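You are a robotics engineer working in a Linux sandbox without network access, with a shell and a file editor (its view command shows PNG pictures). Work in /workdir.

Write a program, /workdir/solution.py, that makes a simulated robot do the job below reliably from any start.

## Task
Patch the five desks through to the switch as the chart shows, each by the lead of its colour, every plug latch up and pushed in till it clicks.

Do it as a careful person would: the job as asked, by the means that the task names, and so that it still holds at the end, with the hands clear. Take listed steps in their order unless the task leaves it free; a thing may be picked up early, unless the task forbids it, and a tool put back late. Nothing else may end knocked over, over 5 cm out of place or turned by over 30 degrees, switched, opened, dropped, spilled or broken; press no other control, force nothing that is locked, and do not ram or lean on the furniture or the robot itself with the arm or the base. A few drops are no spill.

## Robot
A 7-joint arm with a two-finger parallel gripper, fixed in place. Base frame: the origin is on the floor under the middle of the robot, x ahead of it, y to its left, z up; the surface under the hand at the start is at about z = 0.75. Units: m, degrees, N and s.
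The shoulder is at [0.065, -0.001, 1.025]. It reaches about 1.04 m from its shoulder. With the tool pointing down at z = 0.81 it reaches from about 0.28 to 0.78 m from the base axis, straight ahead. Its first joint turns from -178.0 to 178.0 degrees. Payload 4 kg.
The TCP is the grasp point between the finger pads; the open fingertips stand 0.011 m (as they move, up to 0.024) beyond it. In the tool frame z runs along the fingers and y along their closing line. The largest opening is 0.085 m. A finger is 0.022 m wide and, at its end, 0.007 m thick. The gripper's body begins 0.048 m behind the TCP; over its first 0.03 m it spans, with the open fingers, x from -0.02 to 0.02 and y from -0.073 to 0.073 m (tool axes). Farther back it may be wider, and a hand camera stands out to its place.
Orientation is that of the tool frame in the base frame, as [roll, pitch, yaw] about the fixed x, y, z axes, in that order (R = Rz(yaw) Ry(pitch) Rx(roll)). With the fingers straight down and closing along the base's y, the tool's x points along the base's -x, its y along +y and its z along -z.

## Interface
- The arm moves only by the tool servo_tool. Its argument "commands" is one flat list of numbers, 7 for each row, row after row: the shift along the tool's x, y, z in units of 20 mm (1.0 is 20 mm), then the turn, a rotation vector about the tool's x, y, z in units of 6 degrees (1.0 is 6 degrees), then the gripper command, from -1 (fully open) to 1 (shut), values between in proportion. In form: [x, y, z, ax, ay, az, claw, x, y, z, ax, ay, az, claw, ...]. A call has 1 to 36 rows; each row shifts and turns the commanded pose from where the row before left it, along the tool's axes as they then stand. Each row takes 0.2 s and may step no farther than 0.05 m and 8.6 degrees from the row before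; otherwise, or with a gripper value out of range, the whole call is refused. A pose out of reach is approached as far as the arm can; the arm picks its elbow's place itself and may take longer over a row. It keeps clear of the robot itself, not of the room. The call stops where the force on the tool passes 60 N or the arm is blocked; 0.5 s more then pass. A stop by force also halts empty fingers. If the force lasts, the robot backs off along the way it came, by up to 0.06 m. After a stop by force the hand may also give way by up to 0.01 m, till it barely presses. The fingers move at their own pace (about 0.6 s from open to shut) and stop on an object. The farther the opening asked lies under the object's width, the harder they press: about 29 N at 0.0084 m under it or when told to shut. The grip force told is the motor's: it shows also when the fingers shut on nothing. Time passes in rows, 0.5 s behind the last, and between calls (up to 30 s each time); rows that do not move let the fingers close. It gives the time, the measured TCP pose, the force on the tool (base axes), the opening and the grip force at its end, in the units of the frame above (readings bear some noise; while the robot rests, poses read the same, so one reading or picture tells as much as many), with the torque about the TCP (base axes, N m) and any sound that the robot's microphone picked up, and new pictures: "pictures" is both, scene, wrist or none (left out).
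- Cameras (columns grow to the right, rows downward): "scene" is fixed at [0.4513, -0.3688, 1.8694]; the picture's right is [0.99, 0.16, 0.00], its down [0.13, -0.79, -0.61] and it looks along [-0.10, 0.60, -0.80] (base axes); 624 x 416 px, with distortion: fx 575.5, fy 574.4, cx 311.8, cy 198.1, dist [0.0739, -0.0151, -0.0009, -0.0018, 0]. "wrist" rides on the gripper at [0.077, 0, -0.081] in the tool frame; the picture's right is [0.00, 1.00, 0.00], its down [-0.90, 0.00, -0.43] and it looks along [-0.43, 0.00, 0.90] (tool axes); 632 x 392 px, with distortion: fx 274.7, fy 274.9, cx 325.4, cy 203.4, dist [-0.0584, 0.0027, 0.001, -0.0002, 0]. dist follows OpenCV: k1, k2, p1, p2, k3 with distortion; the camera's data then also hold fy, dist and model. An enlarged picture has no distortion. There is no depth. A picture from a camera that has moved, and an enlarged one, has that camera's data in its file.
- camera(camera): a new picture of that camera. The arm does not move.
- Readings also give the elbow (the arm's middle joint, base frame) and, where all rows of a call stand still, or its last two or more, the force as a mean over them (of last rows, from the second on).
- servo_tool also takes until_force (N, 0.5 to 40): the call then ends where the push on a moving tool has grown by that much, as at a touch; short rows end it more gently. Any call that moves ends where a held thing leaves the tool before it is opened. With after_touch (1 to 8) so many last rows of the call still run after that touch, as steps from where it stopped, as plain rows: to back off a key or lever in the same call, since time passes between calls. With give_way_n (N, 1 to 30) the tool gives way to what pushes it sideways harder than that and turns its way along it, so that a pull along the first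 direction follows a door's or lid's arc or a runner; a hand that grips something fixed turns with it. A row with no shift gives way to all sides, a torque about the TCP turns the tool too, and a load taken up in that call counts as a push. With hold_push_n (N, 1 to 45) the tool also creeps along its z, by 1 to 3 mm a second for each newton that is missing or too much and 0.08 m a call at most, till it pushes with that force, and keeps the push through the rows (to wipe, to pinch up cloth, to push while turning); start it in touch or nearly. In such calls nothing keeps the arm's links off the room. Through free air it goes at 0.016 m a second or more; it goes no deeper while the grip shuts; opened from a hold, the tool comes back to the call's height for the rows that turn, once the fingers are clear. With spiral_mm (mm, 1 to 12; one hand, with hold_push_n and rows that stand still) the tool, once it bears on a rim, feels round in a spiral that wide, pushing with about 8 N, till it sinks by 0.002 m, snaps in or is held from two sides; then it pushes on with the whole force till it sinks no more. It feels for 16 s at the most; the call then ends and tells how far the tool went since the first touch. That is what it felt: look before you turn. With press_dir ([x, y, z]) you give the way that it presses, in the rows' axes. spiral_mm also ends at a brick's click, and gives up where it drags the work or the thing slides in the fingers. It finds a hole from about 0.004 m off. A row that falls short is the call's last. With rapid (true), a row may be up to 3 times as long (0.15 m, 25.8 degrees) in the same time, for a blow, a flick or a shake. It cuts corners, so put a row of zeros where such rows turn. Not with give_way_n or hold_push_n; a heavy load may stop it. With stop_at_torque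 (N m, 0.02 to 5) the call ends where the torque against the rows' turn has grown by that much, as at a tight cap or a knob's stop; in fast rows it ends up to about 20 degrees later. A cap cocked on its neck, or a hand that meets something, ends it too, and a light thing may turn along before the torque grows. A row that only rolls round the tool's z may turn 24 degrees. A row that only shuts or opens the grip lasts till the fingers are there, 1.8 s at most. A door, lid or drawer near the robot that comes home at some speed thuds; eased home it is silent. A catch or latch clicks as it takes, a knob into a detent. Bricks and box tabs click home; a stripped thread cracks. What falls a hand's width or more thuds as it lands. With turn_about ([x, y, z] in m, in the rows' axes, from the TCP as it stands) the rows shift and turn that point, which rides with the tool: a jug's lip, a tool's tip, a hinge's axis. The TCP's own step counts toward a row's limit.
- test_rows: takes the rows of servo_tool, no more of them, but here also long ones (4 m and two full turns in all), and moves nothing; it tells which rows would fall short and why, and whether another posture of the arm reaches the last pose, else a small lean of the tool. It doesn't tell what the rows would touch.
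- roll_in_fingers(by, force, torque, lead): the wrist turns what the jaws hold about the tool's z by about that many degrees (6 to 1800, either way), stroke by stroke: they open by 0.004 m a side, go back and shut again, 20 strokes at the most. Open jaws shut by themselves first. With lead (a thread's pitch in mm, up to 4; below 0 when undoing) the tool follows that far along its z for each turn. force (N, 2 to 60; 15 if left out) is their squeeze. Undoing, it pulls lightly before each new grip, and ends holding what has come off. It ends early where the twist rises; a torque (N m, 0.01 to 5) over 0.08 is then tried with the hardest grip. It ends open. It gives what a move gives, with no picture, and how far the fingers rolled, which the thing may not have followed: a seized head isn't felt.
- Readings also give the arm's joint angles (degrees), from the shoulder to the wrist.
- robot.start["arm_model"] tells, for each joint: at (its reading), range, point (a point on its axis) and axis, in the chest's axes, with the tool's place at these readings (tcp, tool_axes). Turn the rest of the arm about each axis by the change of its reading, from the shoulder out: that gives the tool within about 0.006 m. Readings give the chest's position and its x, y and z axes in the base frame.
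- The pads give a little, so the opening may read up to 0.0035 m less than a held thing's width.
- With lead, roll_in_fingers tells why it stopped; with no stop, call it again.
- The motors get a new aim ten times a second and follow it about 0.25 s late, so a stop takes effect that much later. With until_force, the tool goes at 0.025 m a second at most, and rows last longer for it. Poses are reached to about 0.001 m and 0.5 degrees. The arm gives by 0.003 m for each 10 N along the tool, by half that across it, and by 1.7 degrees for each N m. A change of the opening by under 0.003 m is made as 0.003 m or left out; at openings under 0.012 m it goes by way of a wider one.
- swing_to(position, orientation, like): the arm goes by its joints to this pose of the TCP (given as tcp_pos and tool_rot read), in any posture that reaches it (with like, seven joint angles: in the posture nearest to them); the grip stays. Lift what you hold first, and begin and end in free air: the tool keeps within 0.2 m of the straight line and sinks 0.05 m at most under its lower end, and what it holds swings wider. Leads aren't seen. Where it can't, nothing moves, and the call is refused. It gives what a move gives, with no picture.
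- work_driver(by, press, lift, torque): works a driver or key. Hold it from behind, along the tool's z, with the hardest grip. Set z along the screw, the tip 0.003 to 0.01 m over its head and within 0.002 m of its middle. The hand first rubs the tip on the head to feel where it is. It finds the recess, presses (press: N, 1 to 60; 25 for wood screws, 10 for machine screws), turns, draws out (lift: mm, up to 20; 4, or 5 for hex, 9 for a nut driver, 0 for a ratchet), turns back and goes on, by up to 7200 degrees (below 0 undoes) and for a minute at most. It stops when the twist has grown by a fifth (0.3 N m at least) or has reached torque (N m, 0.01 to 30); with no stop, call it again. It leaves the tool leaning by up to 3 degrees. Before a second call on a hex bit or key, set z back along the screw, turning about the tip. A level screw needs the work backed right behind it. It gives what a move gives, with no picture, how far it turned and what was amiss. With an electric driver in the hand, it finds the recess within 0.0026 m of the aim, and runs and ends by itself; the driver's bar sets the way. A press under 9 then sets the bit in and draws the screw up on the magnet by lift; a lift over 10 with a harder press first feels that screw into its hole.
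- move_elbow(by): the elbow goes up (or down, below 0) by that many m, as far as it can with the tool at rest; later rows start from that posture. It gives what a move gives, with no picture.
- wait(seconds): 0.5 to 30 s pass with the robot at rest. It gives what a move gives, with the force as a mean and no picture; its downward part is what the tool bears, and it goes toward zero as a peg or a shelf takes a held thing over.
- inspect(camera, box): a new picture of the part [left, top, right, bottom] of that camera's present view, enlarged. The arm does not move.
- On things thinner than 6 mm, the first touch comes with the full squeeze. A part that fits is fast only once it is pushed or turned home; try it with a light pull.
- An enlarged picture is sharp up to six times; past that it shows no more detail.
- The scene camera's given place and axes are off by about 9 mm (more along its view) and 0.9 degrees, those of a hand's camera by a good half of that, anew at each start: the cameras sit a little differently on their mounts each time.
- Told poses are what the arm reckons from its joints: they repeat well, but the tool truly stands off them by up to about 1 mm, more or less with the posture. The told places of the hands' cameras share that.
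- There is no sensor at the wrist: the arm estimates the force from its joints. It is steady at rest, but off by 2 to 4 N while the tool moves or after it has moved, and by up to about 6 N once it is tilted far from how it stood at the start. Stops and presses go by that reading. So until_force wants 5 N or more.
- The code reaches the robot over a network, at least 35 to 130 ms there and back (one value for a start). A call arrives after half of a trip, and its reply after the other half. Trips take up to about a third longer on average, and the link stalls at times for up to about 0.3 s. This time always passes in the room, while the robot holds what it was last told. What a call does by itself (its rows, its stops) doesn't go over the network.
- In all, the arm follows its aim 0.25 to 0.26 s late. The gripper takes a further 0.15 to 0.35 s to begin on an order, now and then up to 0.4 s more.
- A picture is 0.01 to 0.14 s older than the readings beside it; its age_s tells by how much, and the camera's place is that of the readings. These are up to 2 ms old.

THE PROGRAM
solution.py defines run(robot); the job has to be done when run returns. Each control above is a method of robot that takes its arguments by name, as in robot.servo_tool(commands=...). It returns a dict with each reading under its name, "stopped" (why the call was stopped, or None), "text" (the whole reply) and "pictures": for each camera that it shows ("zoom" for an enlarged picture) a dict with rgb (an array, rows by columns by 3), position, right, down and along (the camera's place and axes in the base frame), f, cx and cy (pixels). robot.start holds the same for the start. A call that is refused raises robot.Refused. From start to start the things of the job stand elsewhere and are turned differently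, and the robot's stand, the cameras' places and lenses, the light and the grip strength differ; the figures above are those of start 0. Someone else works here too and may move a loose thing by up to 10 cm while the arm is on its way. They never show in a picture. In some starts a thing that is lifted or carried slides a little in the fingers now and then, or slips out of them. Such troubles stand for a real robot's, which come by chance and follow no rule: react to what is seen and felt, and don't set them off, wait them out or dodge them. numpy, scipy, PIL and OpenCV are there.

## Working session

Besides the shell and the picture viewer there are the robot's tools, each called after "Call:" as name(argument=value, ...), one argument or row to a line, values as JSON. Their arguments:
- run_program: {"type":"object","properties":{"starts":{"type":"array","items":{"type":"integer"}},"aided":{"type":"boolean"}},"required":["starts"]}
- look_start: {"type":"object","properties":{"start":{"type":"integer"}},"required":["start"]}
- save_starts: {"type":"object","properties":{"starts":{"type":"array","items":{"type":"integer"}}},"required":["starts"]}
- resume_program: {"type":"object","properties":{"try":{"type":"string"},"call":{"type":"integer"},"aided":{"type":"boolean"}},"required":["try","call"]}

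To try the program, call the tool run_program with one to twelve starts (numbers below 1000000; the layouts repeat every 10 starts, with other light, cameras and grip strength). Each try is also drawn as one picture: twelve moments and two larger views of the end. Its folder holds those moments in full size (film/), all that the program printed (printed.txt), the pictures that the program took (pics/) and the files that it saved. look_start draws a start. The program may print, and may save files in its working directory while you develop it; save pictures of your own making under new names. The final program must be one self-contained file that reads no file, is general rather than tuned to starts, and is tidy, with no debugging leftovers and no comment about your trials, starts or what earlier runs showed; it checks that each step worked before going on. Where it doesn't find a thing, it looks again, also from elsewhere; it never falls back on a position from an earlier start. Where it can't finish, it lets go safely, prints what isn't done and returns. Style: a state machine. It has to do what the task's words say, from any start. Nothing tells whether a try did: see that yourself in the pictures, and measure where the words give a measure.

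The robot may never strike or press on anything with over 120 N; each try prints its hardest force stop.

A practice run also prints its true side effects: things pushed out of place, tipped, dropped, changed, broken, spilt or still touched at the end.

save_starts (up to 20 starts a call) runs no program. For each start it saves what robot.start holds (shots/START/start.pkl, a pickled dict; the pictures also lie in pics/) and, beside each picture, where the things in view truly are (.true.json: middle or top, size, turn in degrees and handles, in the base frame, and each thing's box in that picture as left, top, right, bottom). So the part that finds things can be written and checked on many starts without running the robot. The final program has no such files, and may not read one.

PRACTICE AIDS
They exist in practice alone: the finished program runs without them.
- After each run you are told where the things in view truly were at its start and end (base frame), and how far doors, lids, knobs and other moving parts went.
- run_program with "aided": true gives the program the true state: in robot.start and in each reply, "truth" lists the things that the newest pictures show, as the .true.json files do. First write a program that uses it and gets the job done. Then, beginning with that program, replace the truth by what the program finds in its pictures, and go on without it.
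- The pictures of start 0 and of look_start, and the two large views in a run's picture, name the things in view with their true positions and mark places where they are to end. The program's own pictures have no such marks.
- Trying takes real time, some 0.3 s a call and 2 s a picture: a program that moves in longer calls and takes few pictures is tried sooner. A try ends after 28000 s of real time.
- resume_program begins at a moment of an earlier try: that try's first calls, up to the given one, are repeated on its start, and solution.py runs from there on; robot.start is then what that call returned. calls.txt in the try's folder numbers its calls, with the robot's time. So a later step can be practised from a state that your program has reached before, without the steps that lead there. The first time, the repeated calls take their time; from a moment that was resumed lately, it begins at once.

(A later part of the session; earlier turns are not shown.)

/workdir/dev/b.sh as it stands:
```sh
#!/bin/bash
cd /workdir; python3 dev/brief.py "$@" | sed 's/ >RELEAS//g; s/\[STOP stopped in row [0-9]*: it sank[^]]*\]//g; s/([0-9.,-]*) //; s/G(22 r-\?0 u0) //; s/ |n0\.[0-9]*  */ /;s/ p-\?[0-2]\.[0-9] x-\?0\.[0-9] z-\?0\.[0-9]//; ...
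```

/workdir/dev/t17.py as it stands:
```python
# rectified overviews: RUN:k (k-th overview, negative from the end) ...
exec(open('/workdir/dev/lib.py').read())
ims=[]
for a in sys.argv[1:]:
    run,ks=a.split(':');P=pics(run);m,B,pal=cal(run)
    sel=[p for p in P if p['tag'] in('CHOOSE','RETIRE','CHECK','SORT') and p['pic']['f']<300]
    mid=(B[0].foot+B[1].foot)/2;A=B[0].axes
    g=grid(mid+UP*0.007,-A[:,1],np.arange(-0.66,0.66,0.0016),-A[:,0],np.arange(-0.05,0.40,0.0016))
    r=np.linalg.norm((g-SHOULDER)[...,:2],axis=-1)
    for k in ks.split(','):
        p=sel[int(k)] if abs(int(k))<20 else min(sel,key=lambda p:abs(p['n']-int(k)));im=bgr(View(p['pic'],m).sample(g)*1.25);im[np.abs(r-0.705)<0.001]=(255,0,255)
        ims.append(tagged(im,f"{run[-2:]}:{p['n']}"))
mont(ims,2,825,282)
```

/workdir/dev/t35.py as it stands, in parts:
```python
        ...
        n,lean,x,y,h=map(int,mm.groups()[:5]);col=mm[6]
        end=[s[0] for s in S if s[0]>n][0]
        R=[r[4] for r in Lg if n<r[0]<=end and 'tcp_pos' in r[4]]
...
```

Call:
run_program(
  starts=[202,212,222,232,242,252,201,208,205,185,209,207],
  aided=true,
)

```text
start 202: the program ran to its end; ended at 611 s after 228 calls; force stops 0; side effects: none; picture: runs/032_start202/film.png
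truly, at the start (base frame, m): yellow patch lead middle [0.67, 0.162, 0.754]; yellow plug middle [0.581, 0.294, 0.756], turned 24.0 degrees; yellow plug middle [0.604, 0.31, 0.756], turned 33.0 degrees; blue patch lead middle [0.578, 0.153, 0.754]; blue plug middle [0.431, 0.199, 0.756], turned 56.0 degrees; blue plug middle [0.437, 0.244, 0.756], turned 63.0 degrees; red patch lead middle [0.224, 0.513, 0.755]; red plug middle [0.362, 0.427, 0.756], turned -112.0 degrees; red plug middle [0.378, 0.467, 0.757], turned -115.0 degrees; green patch lead middle [0.252, 0.547, 0.753]; green plug middle [0.269, 0.382, 0.756], turned -164.0 degrees; green plug middle [0.337, 0.407, 0.758], turned -161.0 degrees; orange patch lead middle [0.163, 0.35, 0.752]; orange plug middle [0.294, 0.256, 0.756], turned -118.0 degrees; orange plug middle [0.314, 0.293, 0.756], turned -118.0 degrees
truly, at the end (base frame, m): yellow patch lead middle [0.357, 0.371, 0.764]; yellow plug middle [0.333, 0.587, 0.78], turned -45.0 degrees; yellow plug middle [0.572, 0.348, 0.78], turned -46.0 degrees; blue patch lead middle [0.346, 0.364, 0.768]; blue plug middle [0.36, 0.56, 0.78], turned -45.0 degrees; blue plug middle [0.546, 0.374, 0.78], turned -45.0 degrees; red patch lead middle [0.223, 0.512, 0.755]; red plug middle [0.361, 0.426, 0.756], turned -113.0 degrees; red plug middle [0.378, 0.467, 0.757], turned -115.0 degrees; green patch lead middle [0.252, 0.547, 0.753]; green plug middle [0.269, 0.382, 0.756], turned -164.0 degrees; green plug middle [0.336, 0.408, 0.758], turned -161.0 degrees; orange patch lead middle [0.16, 0.346, 0.752]; orange plug middle [0.294, 0.256, 0.756], turned -118.0 degrees; orange plug middle [0.304, 0.276, 0.756], turned -119.0 degrees

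start 212: the program ran to its end; ended at 681 s after 255 calls; force stops 0; side effects: none; picture: runs/032_start212/film.png
truly, at the start (base frame, m): yellow patch lead middle [0.67, 0.162, 0.754]; yellow plug middle [0.58, 0.294, 0.756], turned 25.0 degrees; yellow plug middle [0.604, 0.31, 0.756], turned 33.0 degrees; blue patch lead middle [0.577, 0.153, 0.754]; blue plug middle [0.429, 0.2, 0.756], turned 57.0 degrees; blue plug middle [0.436, 0.244, 0.756], turned 62.0 degrees; red patch lead middle [0.224, 0.513, 0.755]; red plug middle [0.362, 0.427, 0.756], turned -112.0 degrees; red plug middle [0.378, 0.467, 0.757], turned -115.0 degrees; green patch lead middle [0.252, 0.547, 0.753]; green plug middle [0.269, 0.382, 0.756], turned -164.0 degrees; green plug middle [0.337, 0.407, 0.758], turned -161.0 degrees; orange patch lead middle [0.163, 0.35, 0.752]; orange plug middle [0.294, 0.256, 0.756], turned -118.0 degrees; orange plug middle [0.314, 0.293, 0.756], turned -118.0 degrees
truly, at the end (base frame, m): yellow patch lead middle [0.357, 0.372, 0.764]; yellow plug middle [0.333, 0.587, 0.78], turned -45.0 degrees; yellow plug middle [0.572, 0.348, 0.78], turned -46.0 degrees; blue patch lead middle [0.346, 0.364, 0.769]; blue plug middle [0.36, 0.56, 0.78], turned -45.0 degrees; blue plug middle [0.546, 0.374, 0.78], turned -44.0 degrees; red patch lead middle [0.225, 0.512, 0.755]; red plug middle [0.361, 0.426, 0.756], turned -112.0 degrees; red plug middle [0.381, 0.466, 0.757], turned -115.0 degrees; green patch lead middle [0.252, 0.547, 0.753]; green plug middle [0.269, 0.382, 0.756], turned -164.0 degrees; green plug middle [0.336, 0.407, 0.759], turned -162.0 degrees; orange patch lead middle [0.161, 0.346, 0.752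]; orange plug middle [0.294, 0.256, 0.756], turned -118.0 degrees; orange plug middle [0.303, 0.274, 0.756], turned -123.0 degrees

start 222: the program ran to its end; ended at 577 s after 223 calls; force stops 0; side effects: none; picture: runs/032_start222/film.png
truly, at the start (base frame, m): yellow patch lead middle [0.67, 0.162, 0.754]; yellow plug middle [0.58, 0.294, 0.756], turned 25.0 degrees; yellow plug middle [0.604, 0.31, 0.756], turned 33.0 degrees; blue patch lead middle [0.577, 0.153, 0.754]; blue plug middle [0.429, 0.2, 0.756], turned 57.0 degrees; blue plug middle [0.436, 0.244, 0.756], turned 62.0 degrees; red patch lead middle [0.224, 0.513, 0.755]; red plug middle [0.362, 0.427, 0.756], turned -112.0 degrees; red plug middle [0.378, 0.467, 0.757], turned -115.0 degrees; green patch lead middle [0.252, 0.547, 0.753]; green plug middle [0.269, 0.382, 0.756], turned -164.0 degrees; green plug middle [0.337, 0.407, 0.758], turned -161.0 degrees; orange patch lead middle [0.163, 0.35, 0.752]; orange plug middle [0.294, 0.256, 0.756], turned -118.0 degrees; orange plug middle [0.314, 0.293, 0.756], turned -118.0 degrees
truly, at the end (base frame, m): yellow patch lead middle [0.357, 0.37, 0.764]; yellow plug middle [0.333, 0.586, 0.78], turned -44.0 degrees; yellow plug middle [0.572, 0.348, 0.78], turned -46.0 degrees; blue patch lead middle [0.346, 0.364, 0.766]; blue plug middle [0.36, 0.56, 0.78], turned -45.0 degrees; blue plug middle [0.546, 0.374, 0.78], turned -45.0 degrees; red patch lead middle [0.224, 0.513, 0.755]; red plug middle [0.363, 0.426, 0.756], turned -113.0 degrees; red plug middle [0.376, 0.468, 0.757], turned -115.0 degrees; green patch lead middle [0.252, 0.547, 0.753]; green plug middle [0.269, 0.382, 0.756], turned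 -165.0 degrees; green plug middle [0.339, 0.408, 0.758], turned -160.0 degrees; orange patch lead middle [0.162, 0.351, 0.752]; orange plug middle [0.292, 0.253, 0.756], turned -121.0 degrees; orange plug middle [0.32, 0.31, 0.756], turned -109.0 degrees

start 232: the program ran to its end; ended at 578 s after 224 calls; force stops 0; side effects: none; picture: runs/032_start232/film.png
truly, at the start (base frame, m): yellow patch lead middle [0.67, 0.162, 0.754]; yellow plug middle [0.58, 0.294, 0.756], turned 25.0 degrees; yellow plug middle [0.604, 0.31, 0.756], turned 33.0 degrees; blue patch lead middle [0.577, 0.153, 0.754]; blue plug middle [0.429, 0.2, 0.756], turned 57.0 degrees; blue plug middle [0.436, 0.244, 0.756], turned 62.0 degrees; red patch lead middle [0.224, 0.513, 0.755]; red plug middle [0.362, 0.427, 0.756], turned -112.0 degrees; red plug middle [0.378, 0.467, 0.757], turned -115.0 degrees; green patch lead middle [0.252, 0.547, 0.753]; green plug middle [0.269, 0.382, 0.756], turned -164.0 degrees; green plug middle [0.337, 0.407, 0.758], turned -161.0 degrees; orange patch lead middle [0.163, 0.35, 0.752]; orange plug middle [0.294, 0.256, 0.756], turned -118.0 degrees; orange plug middle [0.314, 0.293, 0.756], turned -118.0 degrees
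truly, at the end (base frame, m): yellow patch lead middle [0.357, 0.371, 0.764]; yellow plug middle [0.333, 0.587, 0.78], turned -45.0 degrees; yellow plug middle [0.572, 0.348, 0.78], turned -46.0 degrees; blue patch lead middle [0.346, 0.364, 0.769]; blue plug middle [0.36, 0.56, 0.78], turned -45.0 degrees; blue plug middle [0.546, 0.374, 0.78], turned -45.0 degrees; red patch lead middle [0.224, 0.512, 0.755]; red plug middle [0.362, 0.426, 0.756], turned -113.0 degrees; red plug middle [0.379, 0.467, 0.757], turned -115.0 degrees; green patch lead middle [0.252, 0.547, 0.753]; green plug middle [0.269, 0.382, 0.756], turned -164.0 degrees; green plug middle [0.337, 0.407, 0.758], turned -161.0 degrees; orange patch lead middle [0.161, 0.346, 0.752]; orange plug middle [0.294, 0.256, 0.756], turned -118.0 degrees; orange plug middle [0.304, 0.274, 0.756], turned -123.0 degrees

start 242: the program ran to its end; ended at 727 s after 275 calls; force stops 0; side effects: none; picture: runs/032_start242/film.png
truly, at the start (base frame, m): yellow patch lead middle [0.67, 0.162, 0.754]; yellow plug middle [0.58, 0.294, 0.756], turned 25.0 degrees; yellow plug middle [0.604, 0.31, 0.756], turned 33.0 degrees; blue patch lead middle [0.577, 0.153, 0.754]; blue plug middle [0.429, 0.2, 0.756], turned 57.0 degrees; blue plug middle [0.436, 0.244, 0.756], turned 62.0 degrees; red patch lead middle [0.224, 0.513, 0.755]; red plug middle [0.362, 0.427, 0.756], turned -112.0 degrees; red plug middle [0.378, 0.467, 0.757], turned -115.0 degrees; green patch lead middle [0.252, 0.547, 0.753]; green plug middle [0.269, 0.382, 0.756], turned -164.0 degrees; green plug middle [0.337, 0.407, 0.758], turned -161.0 degrees; orange patch lead middle [0.163, 0.35, 0.752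]; orange plug middle [0.294, 0.256, 0.756], turned -118.0 degrees; orange plug middle [0.314, 0.293, 0.756], turned -118.0 degrees
truly, at the end (base frame, m): yellow patch lead middle [0.357, 0.372, 0.764]; yellow plug middle [0.333, 0.587, 0.78], turned -45.0 degrees; yellow plug middle [0.572, 0.348, 0.78], turned -46.0 degrees; blue patch lead middle [0.346, 0.365, 0.768]; blue plug middle [0.36, 0.56, 0.78], turned -45.0 degrees; blue plug middle [0.546, 0.374, 0.78], turned -45.0 degrees; red patch lead middle [0.223, 0.514, 0.755]; red plug middle [0.363, 0.426, 0.756], turned -113.0 degrees; red plug middle [0.374, 0.469, 0.757], turned -115.0 degrees; green patch lead middle [0.252, 0.546, 0.753]; green plug middle [0.269, 0.382, 0.756], turned -164.0 degrees; green plug middle [0.339, 0.408, 0.758], turned -160.0 degrees; orange patch lead middle [0.161, 0.346, 0.752]; orange plug middle [0.294, 0.256, 0.756], turned -117.0 degrees; orange plug middle [0.306, 0.278, 0.756], turned -121.0 degrees

start 252: the program ran to its end; ended at 859 s after 349 calls; force stops 0; side effects: none; picture: runs/032_start252/film.png
truly, at the start (base frame, m): yellow patch lead middle [0.67, 0.162, 0.754]; yellow plug middle [0.58, 0.294, 0.756], turned 25.0 degrees; yellow plug middle [0.604, 0.31, 0.756], turned 33.0 degrees; blue patch lead middle [0.577, 0.153, 0.754]; blue plug middle [0.429, 0.2, 0.756], turned 57.0 degrees; blue plug middle [0.436, 0.244, 0.756], turned 62.0 degrees; red patch lead middle [0.224, 0.513, 0.755]; red plug middle [0.362, 0.427, 0.756], turned -112.0 degrees; red plug middle [0.378, 0.467, 0.757], turned -115.0 degrees; green patch lead middle [0.252, 0.547, 0.753]; green plug middle [0.269, 0.382, 0.756],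 turned -164.0 degrees; green plug middle [0.337, 0.407, 0.758], turned -161.0 degrees; orange patch lead middle [0.163, 0.35, 0.752]; orange plug middle [0.294, 0.256, 0.756], turned -118.0 degrees; orange plug middle [0.314, 0.293, 0.756], turned -118.0 degrees
truly, at the end (base frame, m): yellow patch lead middle [0.356, 0.372, 0.764]; yellow plug middle [0.333, 0.586, 0.78], turned -44.0 degrees; yellow plug middle [0.572, 0.348, 0.78], turned -47.0 degrees; blue patch lead middle [0.32, 0.334, 0.762]; blue plug middle [0.522, 0.23, 0.759], turned 95.0 degrees; blue plug middle [0.356, 0.555, 0.779], turned 135.0 degrees; red patch lead middle [0.223, 0.513, 0.755]; red plug middle [0.361, 0.426, 0.756], turned -114.0 degrees; red plug middle [0.377, 0.467, 0.757], turned -116.0 degrees; green patch lead middle [0.252, 0.547, 0.753]; green plug middle [0.267, 0.381, 0.756], turned -162.0 degrees; green plug middle [0.337, 0.408, 0.758], turned -161.0 degrees; orange patch lead middle [0.308, 0.344, 0.759]; orange plug middle [0.364, 0.157, 0.756], turned -148.0 degrees; orange plug middle [0.468, 0.452, 0.78], turned -44.0 degrees
Not done: blue lead in 008
Not done: blue lead in 1

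start 201: the program ran to its end; ended at 435 s after 172 calls; force stops 0; side effects: none; picture: runs/032_start201/film.png
truly, at the start (base frame, m): yellow patch lead middle [0.483, 0.253, 0.754]; yellow plug middle [0.414, 0.399, 0.756], turned 16.0 degrees; yellow plug middle [0.454, 0.41, 0.756], turned 16.0 degrees; blue patch lead middle [0.61, 0.191, 0.753]; blue plug middle [0.484, 0.293, 0.756], turned 44.0 degrees; blue plug middle [0.514, 0.322, 0.756], turned 44.0 degrees; red patch lead middle [0.318, 0.61, 0.754]; red plug middle [0.416, 0.478, 0.756], turned -143.0 degrees; red plug middle [0.44, 0.51, 0.756], turned -135.0 degrees; green patch lead middle [0.246, 0.644, 0.754]; green plug middle [0.28, 0.49, 0.756], turned -155.0 degrees; green plug middle [0.347, 0.511, 0.756], turned -141.0 degrees; orange patch lead middle [0.226, 0.466, 0.753]; orange plug middle [0.292, 0.318, 0.756], turned -149.0 degrees; orange plug middle [0.327, 0.34, 0.756], turned -148.0 degrees
truly, at the end (base frame, m): yellow patch lead middle [0.353, 0.443, 0.763]; yellow plug middle [0.333, 0.657, 0.78], turned -45.0 degrees; yellow plug middle [0.572, 0.418, 0.78], turned -46.0 degrees; blue patch lead middle [0.346, 0.435, 0.765]; blue plug middle [0.36, 0.63, 0.78], turned -45.0 degrees; blue plug middle [0.545, 0.445, 0.78], turned -45.0 degrees; red patch lead middle [0.318, 0.61, 0.754]; red plug middle [0.416, 0.478, 0.756], turned -143.0 degrees; red plug middle [0.44, 0.51, 0.756], turned -135.0 degrees; green patch lead middle [0.246, 0.644, 0.754]; green plug middle [0.28, 0.49, 0.756], turned -155.0 degrees; green plug middle [0.347, 0.511, 0.756], turned -141.0 degrees; orange patch lead middle [0.12, 0.625, 0.753]; orange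 plug middle [0.182, 0.478, 0.756], turned -149.0 degrees; orange plug middle [0.223, 0.497, 0.756], turned -148.0 degrees

start 208: the program ran to its end; ended at 826 s after 339 calls; force stops 0; side effects: none; picture: runs/032_start208/film.png
truly, at the start (base frame, m): yellow patch lead middle [0.625, 0.266, 0.753]; yellow plug middle [0.486, 0.336, 0.756], turned 67.0 degrees; yellow plug middle [0.503, 0.375, 0.756], turned 67.0 degrees; blue patch lead middle [0.41, 0.187, 0.753]; blue plug middle [0.309, 0.313, 0.756], turned 31.0 degrees; blue plug middle [0.345, 0.335, 0.756], turned 31.0 degrees; red patch lead middle [0.239, 0.582, 0.754]; red plug middle [0.365, 0.48, 0.756], turned -122.0 degrees; red plug middle [0.385, 0.515, 0.756], turned -123.0 degrees; green patch lead middle [0.227, 0.583, 0.755]; green plug middle [0.261, 0.43, 0.756], turned -151.0 degrees; green plug middle [0.307, 0.438, 0.756], turned -159.0 degrees; orange patch lead middle [0.095, 0.501, 0.753]; orange plug middle [0.188, 0.37, 0.756], turned -137.0 degrees; orange plug middle [0.219, 0.398, 0.756], turned -137.0 degrees
truly, at the end (base frame, m): yellow patch lead middle [0.29, 0.418, 0.76]; yellow plug middle [0.21, 0.578, 0.756], turned -171.0 degrees; yellow plug middle [0.475, 0.436, 0.756], turned 79.0 degrees; blue patch lead middle [0.554, 0.05, 0.753]; blue plug middle [0.433, 0.162, 0.756], turned 41.0 degrees; blue plug middle [0.47, 0.186, 0.756], turned 40.0 degrees; red patch lead middle [0.34, 0.389, 0.763]; red plug middle [0.555, 0.364, 0.78], turned -46.0 degrees; red plug middle [0.317, 0.603, 0.78], turned -44.0 degrees; green patch lead middle [0.332, 0.382, 0.761]; green plug middle [0.528, 0.392, 0.78], turned -46.0 degrees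; green plug middle [0.343, 0.577, 0.78], turned -45.0 degrees; orange patch lead middle [0.04, 0.553, 0.753]; orange plug middle [0.102, 0.411, 0.756], turned -144.0 degrees; orange plug middle [0.16, 0.434, 0.756], turned -137.0 degrees
Not done: yellow lead in 007
Not done: yellow lead in 2
Not done: blue lead in 008
Not done: blue lead in 1
Not done: orange lead in 012
Not done: orange lead in 6

start 205: the program ran to its end; ended at 983 s after 361 calls; force stops 0; side effects: none; picture: runs/032_start205/film.png
truly, at the start (base frame, m): yellow patch lead middle [0.603, -0.126, 0.753]; yellow plug middle [0.546, 0.02, 0.756], turned 24.0 degrees; yellow plug middle [0.584, 0.037, 0.756], turned 24.0 degrees; blue patch lead middle [0.37, -0.124, 0.752]; blue plug middle [0.434, 0.024, 0.756], turned -31.0 degrees; blue plug middle [0.47, 0.003, 0.756], turned -31.0 degrees; red patch lead middle [0.632, 0.365, 0.753]; red plug middle [0.608, 0.21, 0.756], turned 169.0 degrees; red plug middle [0.649, 0.202, 0.756], turned 169.0 degrees; green patch lead middle [0.475, 0.395, 0.754]; green plug middle [0.472, 0.235, 0.756], turned -175.0 degrees; green plug middle [0.499, 0.234, 0.756], turned -178.0 degrees; orange patch lead middle [0.427, 0.279, 0.753]; orange plug middle [0.399, 0.116, 0.756], turned 177.0 degrees; orange plug middle [0.441, 0.122, 0.756], turned 176.0 degrees
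truly, at the end (base frame, m): yellow patch lead middle [0.476, 0.171, 0.761]; yellow plug middle [0.65, 0.329, 0.78], turned -90.0 degrees; yellow plug middle [0.509, -0.084, 0.756], turned -151.0 degrees; blue patch lead middle [0.505, 0.16, 0.761]; blue plug middle [0.65, 0.291, 0.78], turned -89.0 degrees; blue plug middle [0.65, 0.03, 0.78], turned -91.0 degrees; red patch lead middle [0.517, 0.082, 0.763]; red plug middle [0.65, -0.085, 0.78], turned -91.0 degrees; red plug middle [0.65, 0.253, 0.78], turned -89.0 degrees; green patch lead middle [0.503, 0.084, 0.764]; green plug middle [0.65, -0.047, 0.78], turned -90.0 degrees; green plug middle [0.65, 0.215, 0.78], turned -89.0 degrees; orange patch lead middle [0.404, 0.438, 0.753]; orange plug middle [0.401, 0.274, 0.756], turned -175.0 degrees; orange plug middle [0.444, 0.284, 0.756], turned -174.0 degrees
Not done: yellow lead in 2
Not done: orange lead in 012
Not done: orange lead in 6

start 185: the program ran to its end; ended at 970 s after 361 calls; force stops 0; side effects: none; picture: runs/032_start185/film.png
truly, at the start (base frame, m): yellow patch lead middle [0.603, -0.126, 0.753]; yellow plug middle [0.546, 0.02, 0.756], turned 24.0 degrees; yellow plug middle [0.584, 0.037, 0.756], turned 24.0 degrees; blue patch lead middle [0.37, -0.124, 0.752]; blue plug middle [0.434, 0.024, 0.756], turned -31.0 degrees; blue plug middle [0.47, 0.003, 0.756], turned -31.0 degrees; red patch lead middle [0.632, 0.365, 0.753]; red plug middle [0.608, 0.21, 0.756], turned 169.0 degrees; red plug middle [0.649, 0.202, 0.756], turned 169.0 degrees; green patch lead middle [0.475, 0.395, 0.754]; green plug middle [0.472, 0.235, 0.756], turned -175.0 degrees; green plug middle [0.499, 0.234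, 0.756], turned -178.0 degrees; orange patch lead middle [0.427, 0.279, 0.753]; orange plug middle [0.399, 0.116, 0.756], turned 177.0 degrees; orange plug middle [0.441, 0.122, 0.756], turned 176.0 degrees
truly, at the end (base frame, m): yellow patch lead middle [0.478, 0.162, 0.763]; yellow plug middle [0.65, 0.329, 0.78], turned -90.0 degrees; yellow plug middle [0.485, -0.104, 0.756], turned -164.0 degrees; blue patch lead middle [0.505, 0.159, 0.761]; blue plug middle [0.65, 0.291, 0.78], turned -89.0 degrees; blue plug middle [0.65, 0.029, 0.78], turned -91.0 degrees; red patch lead middle [0.517, 0.082, 0.762]; red plug middle [0.65, -0.084, 0.78], turned -91.0 degrees; red plug middle [0.65, 0.253, 0.78], turned -89.0 degrees; green patch lead middle [0.505, 0.087, 0.763]; green plug middle [0.65, -0.047, 0.78], turned -91.0 degrees; green plug middle [0.65, 0.215, 0.78], turned -89.0 degrees; orange patch lead middle [0.412, 0.408, 0.753]; orange plug middle [0.404, 0.243, 0.756], turned -177.0 degrees; orange plug middle [0.449, 0.253, 0.756], turned -176.0 degrees
Not done: yellow lead in 2
Not done: orange lead in 012
Not done: orange lead in 6

start 209: the program ran to its end; ended at 965 s after 359 calls; force stops 0; side effects: none; picture: runs/032_start209/film.png
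truly, at the start (base frame, m): yellow patch lead middle [0.625, -0.08, 0.753]; yellow plug middle [0.57, 0.064, 0.756], turned 28.0 degrees; yellow plug middle [0.608, 0.084, 0.756], turned 28.0 degrees; blue patch lead middle [0.35, -0.108, 0.75]; blue plug middle [0.407, 0.044, 0.756], turned -28.0 degrees; blue plug middle [0.444, 0.024, 0.756], turned -28.0 degrees; red patch lead middle [0.64, 0.338, 0.753]; red plug middle [0.607, 0.187, 0.756], turned 161.0 degrees; red plug middle [0.647, 0.174, 0.756], turned 161.0 degrees; green patch lead middle [0.503, 0.298, 0.753]; green plug middle [0.499, 0.136, 0.756], turned -174.0 degrees; green plug middle [0.541, 0.141, 0.756], turned -174.0 degrees; orange patch lead middle [0.421, 0.335, 0.753]; orange plug middle [0.419, 0.174, 0.756], turned -173.0 degrees; orange plug middle [0.461, 0.179, 0.756], turned -173.0 degrees
truly, at the end (base frame, m): yellow patch lead middle [0.484, 0.165, 0.761]; yellow plug middle [0.65, 0.329, 0.78], turned -90.0 degrees; yellow plug middle [0.523, -0.091, 0.756], turned -148.0 degrees; blue patch lead middle [0.505, 0.162, 0.761]; blue plug middle [0.65, 0.291, 0.78], turned -89.0 degrees; blue plug middle [0.65, 0.03, 0.78], turned -91.0 degrees; red patch lead middle [0.517, 0.076, 0.763]; red plug middle [0.65, -0.085, 0.78], turned -91.0 degrees; red plug middle [0.65, 0.253, 0.78], turned -89.0 degrees; green patch lead middle [0.506, 0.081, 0.763]; green plug middle [0.65, -0.047, 0.78], turned -90.0 degrees; green plug middle [0.65, 0.215, 0.78], turned -90.0 degrees; orange patch lead middle [0.426, 0.435, 0.753]; orange plug middle [0.41, 0.274, 0.756], turned -178.0 degrees; orange plug middle [0.454, 0.277, 0.756], turned -178.0 degrees
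Not done: yellow lead in 2
Not done: orange lead in 012
Not done: orange lead in 6

start 207: the program ran to its end; ended at 880 s after 323 calls; force stops 0; side effects: none; picture: runs/032_start207/film.png
truly, at the start (base frame, m): yellow patch lead middle [0.537, 0.365, 0.753]; yellow plug middle [0.403, 0.443, 0.756], turned 65.0 degrees; yellow plug middle [0.421, 0.481, 0.756], turned 65.0 degrees; blue patch lead middle [0.356, 0.221, 0.753]; blue plug middle [0.247, 0.341, 0.756], turned 35.0 degrees; blue plug middle [0.282, 0.365, 0.756], turned 35.0 degrees; red patch lead middle [0.162, 0.746, 0.753]; red plug middle [0.233, 0.607, 0.756], turned -156.0 degrees; red plug middle [0.272, 0.624, 0.756], turned -156.0 degrees; green patch lead middle [0.148, 0.579, 0.753]; green plug middle [0.229, 0.439, 0.756], turned -142.0 degrees; green plug middle [0.262, 0.465, 0.756], turned -142.0 degrees; orange patch lead middle [0.001, 0.623, 0.753]; orange plug middle [0.082, 0.483, 0.756], turned -143.0 degrees; orange plug middle [0.115, 0.509, 0.756], turned -143.0 degrees
truly, at the end (base frame, m): yellow patch lead middle [0.207, 0.526, 0.764]; yellow plug middle [0.192, 0.728, 0.78], turned -44.0 degrees; yellow plug middle [0.431, 0.489, 0.78], turned -45.0 degrees; blue patch lead middle [0.41, 0.179, 0.753]; blue plug middle [0.288, 0.287, 0.756], turned 41.0 degrees; blue plug middle [0.325, 0.316, 0.756], turned 36.0 degrees; red patch lead middle [0.277, 0.458, 0.763]; red plug middle [0.484, 0.435, 0.78], turned -46.0 degrees; red plug middle [0.246, 0.674, 0.78], turned -45.0 degrees; green patch lead middle [0.261, 0.453, 0.76]; green plug middle [0.458, 0.462, 0.78], turned -46.0 degrees; green plug middle [0.273,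 0.647, 0.78], turned -45.0 degrees; orange patch lead middle [-0.049, 0.683, 0.753]; orange plug middle [0.031, 0.544, 0.756], turned -142.0 degrees; orange plug middle [0.066, 0.569, 0.756], turned -142.0 degrees
Not done: blue lead in 008
Not done: blue lead in 1
Not done: orange lead in 012
Not done: orange lead in 6
```

```bash
cd /workdir && W=170 dev/b.sh $(ls runs | grep ^032) | sed 's/ >LAY_OU//'
```

```text
===== 032_start185
 SH3 SH0 h-0 SH2 h-1 SH4 h-0 [hoist 122 False]
76 blu>1; 105 blu>008; 134 red>009 -90 None >PICK
136 HOI red>4 -95 g3.6 [sway 0.0430]
163 red>009 D; 191 red>4; 220 HOI gre>010 -85 g3.6 [sway 0.0290]
247 gre>3 100 D |a0.84 p5.9 x0.4 z-0.2 k0.0 m1  sp14 P17! S-0.4k2.0(s0.51)
277 gre>010; 307 HOI yel>2 95 g3.9 [sway 0.0210] SHORT
335 yel>007 -85 D OK [time 970.1 calls 361 rounds 15]
===== 032_start201
 SHORT SHORT SH4
37 yel>2 105 OK [ONLY01]
63 yel>007; 91 HOI blu>1 135 g4.0 [sway 0.0070] SHORT
119 blu>008 D; 146 blu>1 -40 OK [time 435.4 calls 172 rounds 7]
===== 032_start202
 SH0 SH1 h2 [ONLY01]
54 HOI yel>2 90 g4.0 [sway 0.0190]
82 yel>2 D; 112 yel>007 140 h4 OK
144 HOI blu>1 120 g4.0 [sway 0.0310] SHORT
172 blu>008 D; 200 blu>1 -50 OK [time 611.1 calls 228 rounds 9]
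===== 032_start205
 SH3 SH0 h-1 SH2 h-0 SH4 h-0 [hoist 119 False]
78 blu>1 60 t90 OK
104 blu>008; 135 HOI red>009 -85 g3.9 [sway 0.0510]
163 red>009 D; 192 red>4 -100 t90 OK
223 HOI gre>010 -85 g3.6 [sway 0.0330]
251 gre>010 D; 279 gre>3 -90 |a0.67 k0.0 t90 m6 P17! S0.3k2.0(s0.54)
308 HOI yel>2 95 g3.9 [sway 0.0130]
335 yel>007 -85 D OK [time 982.5 calls 360 rounds 15]
===== 032_start207
 SHORT SHORT SH4 SH1 h-1 SH0 h-1 SH0 h-1 SH2 h-1
89 gre>010; 114 gre>3; 143 HOI red>4 -50 g3.7 [sway 0.0550]
170 red>009 D; 198 red>4 -50 ROLL14 G(22 r2 u0) |a0.78 p-0.4 x0.9 z3.0 k0.0 t88 m8 P17 P24! S-0.3k2.0(s0.51)
228 HOI yel>2 120 g4.1 [sway 0.0090]
255 yel>007 -55 OK SH4 h-1 SHORT
297 yel>2 -35 OK [time 880.1 calls 323 rounds 15]
===== 032_start208
 SH4 SH1 h-0 SH0 h-1 SH0 h-1
80 gre>010; 107 red>009 -35 None >PICK
109 HOI red>4 -30 g3.2 [sway 0.0050] SH1 h-1
149 red>009 D; 176 gre>3 L; 202 red>4; 232 HOI yel>2 120 g4.1 [sway 0.0050]
259 yel>2 145 ROLL-14 G(22 r-10 u0) t68 D |a0.53 p-6.3 x1.1 z4.6 k0.0 t68 m3 sp6 P17 P24 P31 P38 [unhook [-14.5 -92.7  61.8] [ 0.6 -0.5  1.1]] SHORT S-3.2k0.0(s0.46) >REG
314 yel>007 -10 s0.59 t90
321 yel>2 130 ROLL120 t90 >PICK
323 yel>2 130 ROLL-120 t90 >TURN_O [turn 180 [-60.0]] [time 825.9 calls 339 rounds 15]
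===== 032_start209
 SH4 SH3 h-1 SH0 h-0 SH2 h-0 [hoist 115 False]
76 blu>1; 103 blu>008; 132 red>009 -95 None >PICK
134 HOI red>4 -95 g3.9 [sway 0.0410]
161 red>009 D; 190 red>4; 220 HOI gre>010 -90 g3.5 [sway 0.0470]
247 gre>010 D; 276 gre>3; 306 HOI yel>2 85 g3.9 [sway 0.0070] SHORT
334 yel>007 -80 D OK [time 965.5 calls 359 rounds 15]
===== 032_start212
 SH0 h-2 SH1 h3 [ONLY01]
49 HOI yel>2 95 g4.1 [sway 0.0090]
79 yel>2 140 G(19 r0 u0) D OK
110 yel>007 140 h3 |a0.54 p-6.0 x0.1 z0.4 k0.0 m1  sp9 P17! S-0.0k2.0(s0.52)
143 blu>1 125 ROLL-120 t90 >PICK
145 blu>008 145 ROLL120 t90 >PICK
147 blu>1 125 ROLL120 t90 g11.8 >TURN_O [turn 90 [-60.0]]
168 HOI blu>1 135 g4.1 [sway 0.0090] SHORT
196 blu>008 D; 227 blu>1 -45 OK [time 680.8 calls 255 rounds 10]
===== 032_start222
 SH0 SH1 h2 [ONLY01]
54 HOI yel>2 95 g4.0 [sway 0.0050]
82 yel>2 D; 110 yel>007 140 h4 OK
139 HOI blu>1 120 g4.0 [sway 0.0170] SHORT
167 blu>008 D; 197 blu>1 -40 OK [time 577.3 calls 223 rounds 9]
===== 032_start232
 SH0 SH1 h2 [ONLY01]
54 HOI yel>2 95 g4.0 [sway 0.0130]
82 yel>2 D; 111 yel>007 140 h4 OK
141 HOI blu>1 120 g4.0 [sway 0.0270] SHORT
169 blu>008 D; 198 blu>1 -50 OK [time 578.4 calls 224 rounds 9]
===== 032_start242
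 SH0 SH1 h2 [ONLY01]
54 HOI yel>2 95 g3.8 [sway 0.0030]
84 yel>2 140 G(19 r0 u0) D OK
115 yel>007 140 h4 OK
146 blu>1 120 ROLL120 t90 >PICK
148 blu>008 125 ROLL120 t90 >PICK
150 blu>1 120 ROLL120 t90 g12.2 >TURN_O [turn 90 [-60.0]]
169 HOI blu>1 115 g3.8 [sway 0.0110] SHORT
197 blu>008 D; 225 blu>1 -55 |a0.46 p-23.0 x0.4 z6.7 k0.0 t92 >SET_DO
249 blu>1 30 OK [time 726.7 calls 275 rounds 11]
===== 032_start252
 SH0 [hoist 107 False]
37 ora>012 -30 OK [ONLY01]
65 HOI yel>2 100 g4.0 [sway 0.0130]
95 yel>2 D; 125 yel>007 140 h4 OK
156 blu>1 130 ROLL-120 t90 >PICK
158 blu>008 145 ROLL120 t90 >PICK
160 blu>1 130 ROLL-120 t90 g12.0 >TURN_O [turn -90 [60.0]]
179 HOI blu>1 95 g4.0 [sway -0.0210] SHORT
207 blu>008 -10 ROLL120 None t87 >PICK
209 blu>1 -45 ROLL120 None t97 >PICK
211 HOI blu>008 -10 g4.0 [sway -0.0170]
238 blu>008 -55 ROLL120 G(19 r0 u48) t90 >PICK
240 blu>008 -55 ROLL120 G(19 r-0 u48) t90 g8.9
254 blu>1 -20 ROLL-120 None t88 >PICK
256 blu>008 -60 ROLL-13 G(22 r-1 u0) t90 h3 D [STOP stopped in row 7: the held thing left the tool; the commanded pose is now the measure] |a0.41 p5.4 x-0.0 z4.3 k0.0 NOJ
294 blu>008 45 t92 [hoist 1 False]
301 TOW blu>1 80 s0.64 tow [-43.4 191.4] PULL [-114.4 -16.8] 36 h33 g17.5 [hoist 0 False]
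312 blu>1 85 s0.69 None t92 >PICK [hoist 0 False]
314 TOW blu>1 85 s0.69 tow [-47.5 188.6] PULL [-117.9 -40.8] 36 g2.9
330 blu>1 35 ROLL-120 t101 >PICK
332 blu>1 35 ROLL-120 t101 >TURN_O [turn 180 [60.0, -60.0]] [time 859.4 calls 349 rounds 15]
```

```bash
cd /workdir && python3 dev/t17.py 032_start208:232,259 032_start252:65,95,179,207,238 032_start212:49,79,168 032_start242:54,84; sed -i "s/end=\[s\[0\] for s in S if s\[0\]>n\]\[0\]/end=[s[0] for s in S if s[0]>n and s[1]=='CHOOSE'][0]/" dev/t35.py; python3 dev/t35.py 032 | cut -c1-150
```

```text
185:136 l30 h-0 g3.6 s7 (-195,-320) -90 hand0 end g3.6: (-73,4 y-18) (-37,-19 y-16)
185:220 l15 h-0 g3.6 s8 (-150,260) 90 hand159 end g3.6: (24,2 y7) (-9,15 y4)
185:307 l0 h-0 g3.9 s-1 (-150,-300) -90 hand-142 end g3.9: (24,6 y4) (-71,-9 y-6)
201:91 l0 h1 g4.0 s-7 (-150,-260) -75 hand-146 end g4.0: (27,9 y-7) (-76,-23 y-8)
202:54 l0 h0 g4.0 s-2 (-195,400) 90 hand0 end g4.0: (-42,2 y-5) (53,1 y2)
202:144 l0 h0 g4.0 s-4 (-150,-320) -90 hand-158 end g4.0: (45,11 y-12) (-78,-10 y-15)
205:135 l30 h-1 g3.9 s2 (-195,-320) -90 hand-0 end g3.6: (-81,6 y-18) (-44,-19 y-16)
205:223 l14 h-0 g3.6 s4 (-195,-320) -90 hand0 end g3.6: (-58,-0 y0) (-2,-15 y-1)
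205:308 l0 h-0 g3.9 s-6 (-150,-300) -90 hand-142 end g3.9: (30,13 y4) (-69,-9 y-5)
207:143 l30 h-1 g3.7 s0 (-135,-220) -75 hand15 end g3.7: (-84,-12 y-13) (-39,-33 y-15)
207:228 l0 h-0 g4.1 s-6 (-120,-340) -105 hand-140 end g4.1: (30,13 y4) (-70,14 y-1)
208:109 l0 h-0 g3.2 s-1 (-135,-220) -75 hand15 end g3.2: (-20,-16 y-2) (84,34 y7)
208:232 l0 h-1 g4.1 s-6 (-135,240) 90 hand0 end g4.1: (-23,6 y11) (93,-16 y6)
209:134 l30 h-0 g3.9 s6 (-210,-280) -105 hand-15 end g3.9: (-67,22 y-20) (-38,-11 y-19)
209:220 l26 h-0 g3.5 s5 (-210,-280) -105 hand-15 end g3.5: (-73,19 y-3) (-40,-9 y-4)
209:306 l0 h-0 g3.9 s-3 (-150,-300) -90 hand-142 end g3.5: (22,16 y10) (-68,-9 y1)
212:49 l0 h-1 g4.1 s-5 (-195,400) 90 hand0 end g3.3: (-34,7 y-4) (52,0 y2)
212:168 l0 h-1 g4.1 s-4 (-150,-320) -90 hand-158 end g4.1: (33,4 y-9) (-66,-1 y-3)
222:54 l0 h-0 g4.0 s-5 (-195,400) 90 hand0 end g4.0: (-22,12 y-3) (83,-15 y2)
222:139 l0 h-0 g4.0 s-6 (-150,-320) -90 hand-158 end g4.0: (36,6 y-11) (-75,-7 y-9)
232:54 l0 h-0 g4.0 s-3 (-195,400) 90 hand-0 end g4.0: (-37,7 y-4) (75,-5 y1)
232:141 l0 h-0 g4.0 s-5 (-150,-320) -90 hand-158 end g3.6: (49,13 y-12) (-59,-15 y-10)
242:54 l0 h-1 g3.8 s-6 (-195,400) 90 hand-0 end g3.8: (-27,7 y-4) (53,-1 y4)
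242:169 l0 h-0 g3.8 s-7 (-150,-280) -75 hand-155 end g3.8: (31,8 y-6) (-81,-13 y-2)
252:65 l4 h-0 g4.0 s-8 (-195,400) 90 hand0 end g4.0: (-35,7 y-4) (59,-5 y5)
252:179 l0 h-0 g4.0 s-5 (-150,-280) -75 hand-155 end g3.6: (10,6 y-160) (-12,-2 y163)
252:211 l0 h-0 g4.0 s-1 (-150,-280) -75 hand15 end g3.6: (2,-2 y-168) (-21,17 y150)
```

View /workdir/tmp/a.png

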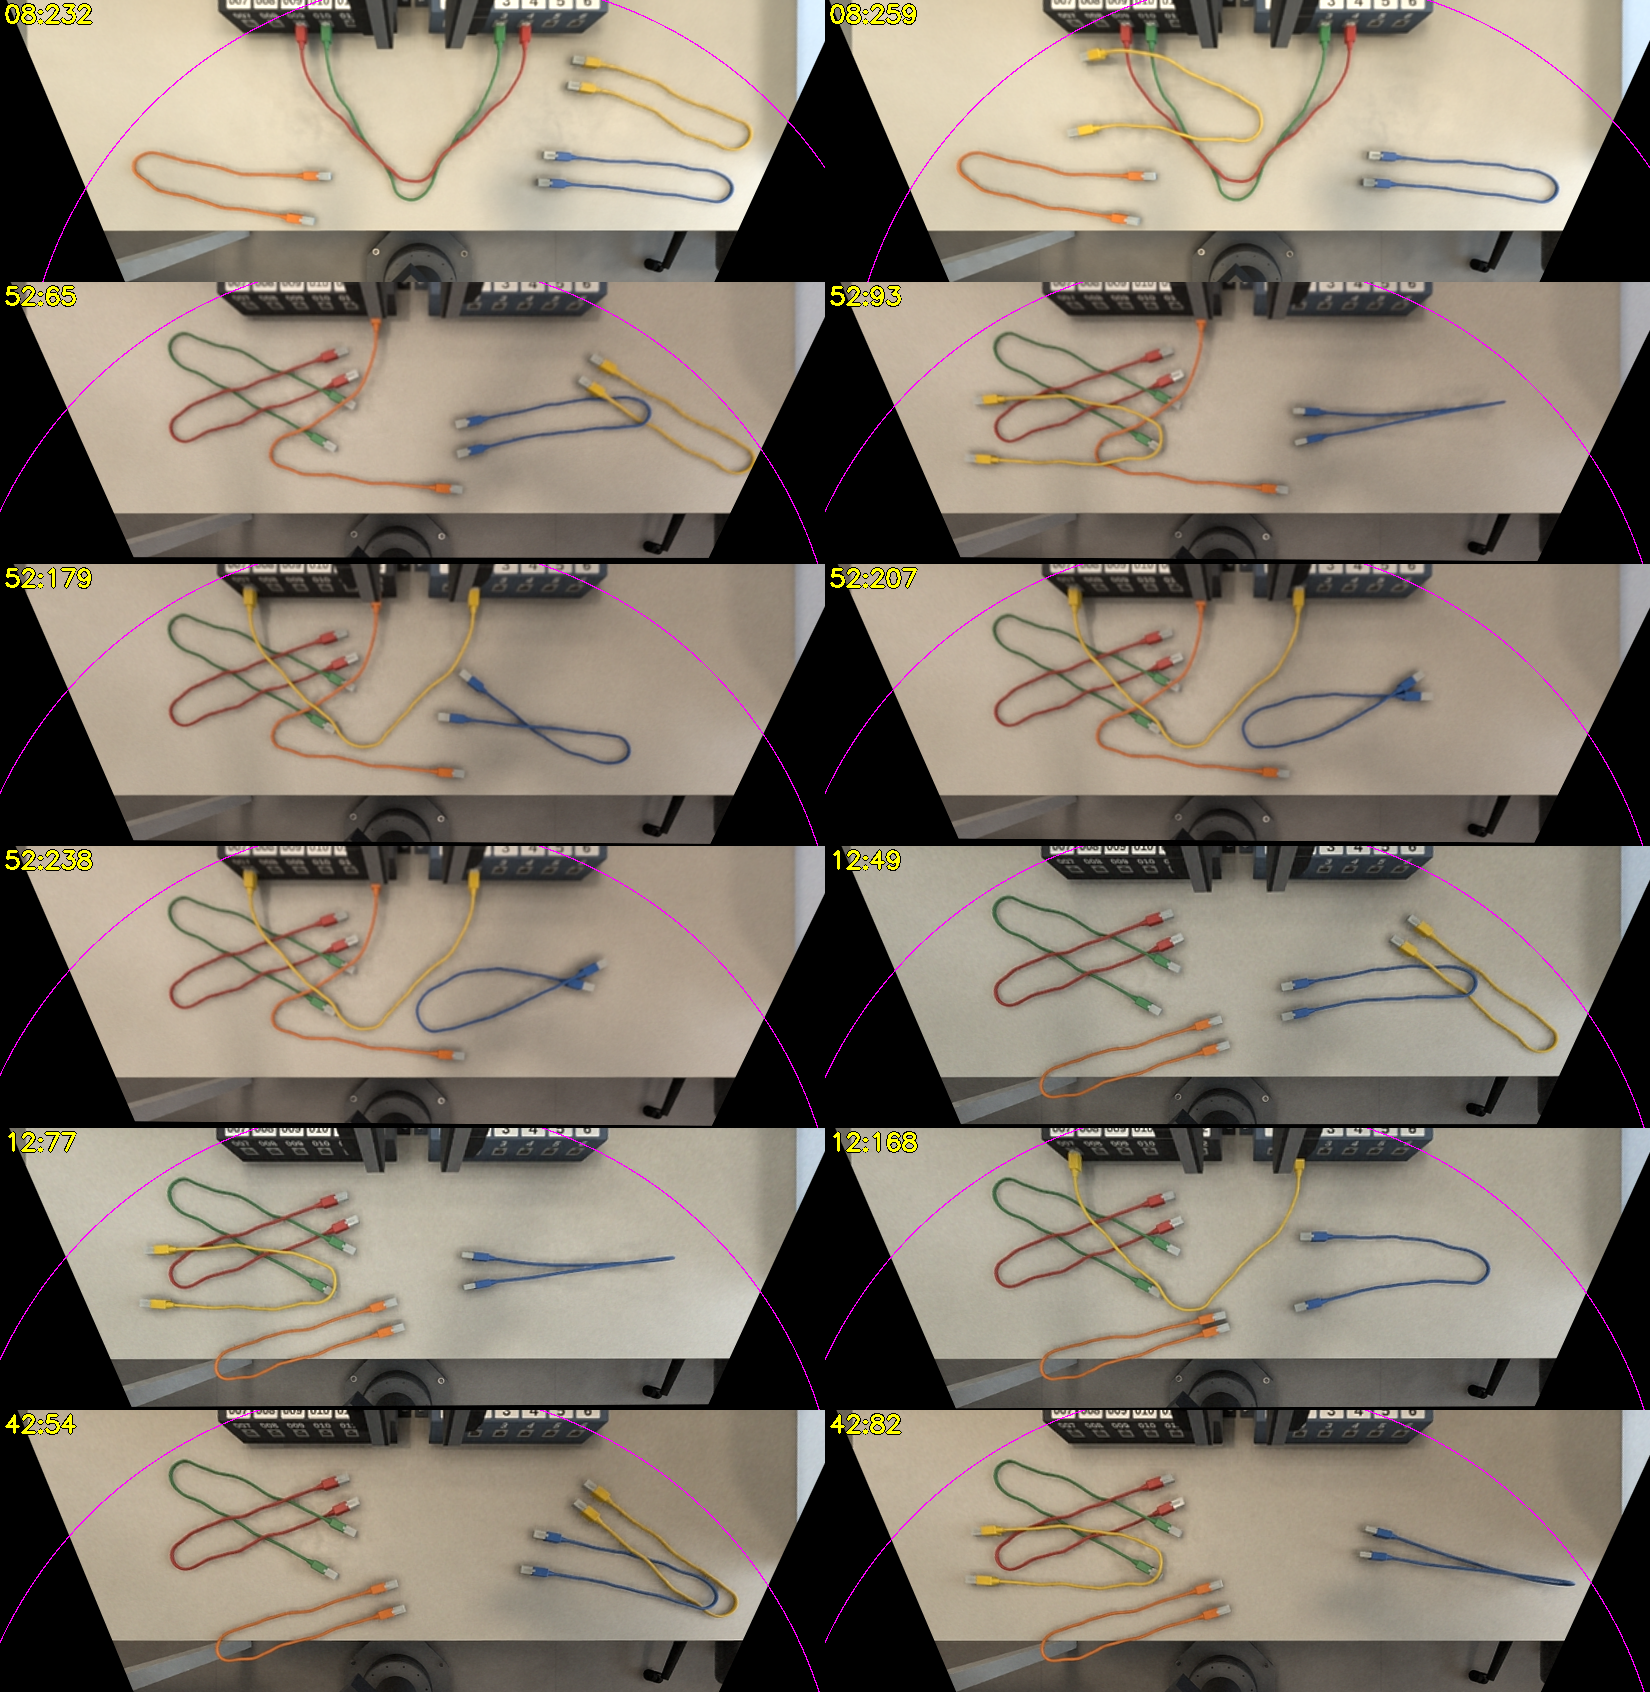

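```bash
cd /workdir && cat dev/t20.py; grep -n "^def \|^class \|    def " src/f_plug.py; sed -n '/^def latch_roll/,$p' src/f_plug.py
```

```text
# close looks: RUN:n,n ... (nearest INSPECT picture)
exec(open('/workdir/dev/lib.py').read())
ims=[]
for a in sys.argv[1:]:
    run,ks=a.split(':');P=pics(run);sel=[p for p in P if p['tag']=='INSPECT']
    for k in ks.split(','):
        p=min(sel,key=lambda p:abs(p['n']-int(k)-2));im=bgr(p['pic']['rgb']*1.15);h,w=im.shape[:2]
        ims.append(tagged(im[int(h*0.45):,w//2-int(h*0.22):w//2+int(h*0.22)],f"{run[-2:]}:{p['n']}"))
mont(ims,6,240,300)
5:class Palette:
8:    def __init__(self, white, hues):
11:    def classify(self, view):
26:def paint_hull(image, pixels, value):
31:def block(middle, axes, low, high):
37:def patch(xs, ys):
43:class Plug:
52:    def heading(self):
55:    def at(self, x, y=0.0, z=0.0):
58:    def hull(self, margin=0.0):
63:class Plan:
66:    def __init__(self, views, palette, bench, seated, middle, axes, reach, cell):
89:    def cells(self, points):
92:    def points(self, rows_and_columns):
95:    def parallax(self, point):
100:    def lookup(self, points, image=None):
105:    def mask(self, chosen, blur):
108:    def search(self, lead):
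110:        def share(xs, ys, image):
133:    def trace(self, lead, start, heading=None):
167:    def whole_course(self, lead):
177:    def loose_plugs(self, lead):
180:        def end_of(course, unseen):
207:    def on_top(self, plug, length=CABLE_LENGTH):
214:    def touching(self, lead):
219:def boot_shapes():
226:    def ring(x, r):
236:def outside(pixels, shape):
244:def fit_plug(view, leads, guess, spread, reach=2.5 * MM, nose=None, start=None):
248:    def posed(x):
251:    def distances(x, pixels):
255:    def residuals(x, pixels, limit):
283:def latch_roll(view, leads, plug):
304:def latch_side(view, plug):
306:    def line_on(side):
316:def nose_tip(view, plug):
333:def locate_jack(view, box, index):
335:    def pattern(y, z):
def latch_roll(view, leads, plug):
    """How far the plug is rolled to its right, told by where the grey latch bites into the boot's
    colour.  None if it doesn't, as when the plug is on its side or upside down."""
    cell = 0.1 * MM
    xs, ys = np.arange(20, 170) * cell, np.arange(-110, 111) * cell
    points = grid(plug.at(0, 0, BOOT[2]), plug.axes[:, 0], xs, -plug.axes[:, 1], ys)
    own, bare = (np.uint8(view.sample(points, np.float32(leads == lead)) > 0.5) for lead in (plug.lead, BARE))
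    parts, count = ndimage.label(own)
    if not count:
        return None
    boot, hull = parts == np.bincount(parts[parts > 0]).argmax(), np.zeros_like(own)
    paint_hull(hull, np.argwhere(boot)[:, ::-1], 1)
    depths = ndimage.grey_opening((hull & bare)[:, xs > xs[boot.any(0)].max() - 5 * MM].sum(1) * cell, 10)
    if depths.max() < 0.55 * MM:
        return None
    across = ys[depths > 0.55 * depths.max()] - ys[boot.any(1)].mean()
    side = math.copysign(1, across.mean())
    inner = np.clip(min(side * across) / np.hypot(*LATCH[1:]), -1, 1)
    return side * max(math.degrees(math.asin(inner) + math.atan2(*LATCH[1:])), 0)


def latch_side(view, plug):
    """1 if the latch rather shows as a thin line on the plug's right, -1 if on its left."""
    def line_on(side):
        line = np.linspace([11, -7 * side, 0], [20, -5.5 * side, 0], 30) * MM
        seen = view.sample(plug.pos + (line + patch([0], np.arange(-2.4, 2.5, 0.2))[:, None]) @ plug.axes.T, shades)
        a, b = (np.median(seen[4:-4] - flank, 1) for flank in (seen[:-8], seen[8:]))
        return np.maximum(np.minimum(a, b), np.minimum(-a, -b)).max()

    shades = np.log(view.rgb + 15)
    return max(1, -1, key=line_on)


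def nose_tip(view, plug):
    """The middle of the tip's upper edge in the picture, where it stands out against a dark box."""
    grey = view.rgb.mean(2)
    top, (ahead, left, _) = plug.at(0, 0, NOSE[2]), plug.axes.T
    steps, inside = np.arange(-3.5, 3.5, 0.05) * MM, np.arange(-4.5, 4.6, 0.5) * MM
    profile = view.sample(grid(top, ahead, NOSE[0] + steps, left, inside), grey).mean(0)
    if profile[:20].mean() < 1.4 * profile.min():
        return None
    tip = NOSE[0] + edge_between(ndimage.gaussian_filter1d(profile, 2), steps)
    steps, inside = np.arange(-1.2, 1.2, 0.03) * MM, tip - np.arange(1, 4, 0.25) * MM
    corners = []
    for side in (left, -left):
        profile = view.sample(grid(top, side, NOSE[1] + steps, ahead, inside), grey).mean(0)
        corners.append(top + ahead * tip + side * (NOSE[1] + edge_between(ndimage.gaussian_filter1d(profile, 2), steps)))
    return view.project(np.mean(corners, 0))


def locate_jack(view, box, index):
    """The middle of the jack's opening in this picture, or None if it isn't there to be seen."""
    def pattern(y, z):
        frame = (np.abs(y) < FRAME_SIZE[0] / 2) & (np.abs(z + JACK_HEIGHT - FRAME_HEIGHT) < FRAME_SIZE[1] / 2)
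        opening = (np.abs(y) < 6.55 * MM) & (np.abs(z) < 4.55 * MM)
        notch = (np.abs(y) < 2.85 * MM) & (np.abs(z - 6.6 * MM) < 1.3 * MM)
        return cv2.GaussianBlur(np.float32(frame & ~opening & ~notch), (0, 0), 1.5)

    cell, play = 0.1 * MM, 40
    ys, zs = np.arange(-75 - play, 76 + play) * cell, np.arange(-20 - play, 119 + play) * cell
    seen = view.sample(grid(box.port(index), box.axes[:, 1], ys, UP, zs), np.log(view.rgb.mean(2) + 8))
    likeness = cv2.matchTemplate(seen, pattern(*np.meshgrid(ys[play:-play], zs[play:-play])), cv2.TM_CCOEFF_NORMED)
    _, best, _, (column, row) = cv2.minMaxLoc(likeness)
    return box.port(index) + (box.axes[:, 1] * (column - play) + UP * (row - play)) * cell if best > 0.6 else None
```

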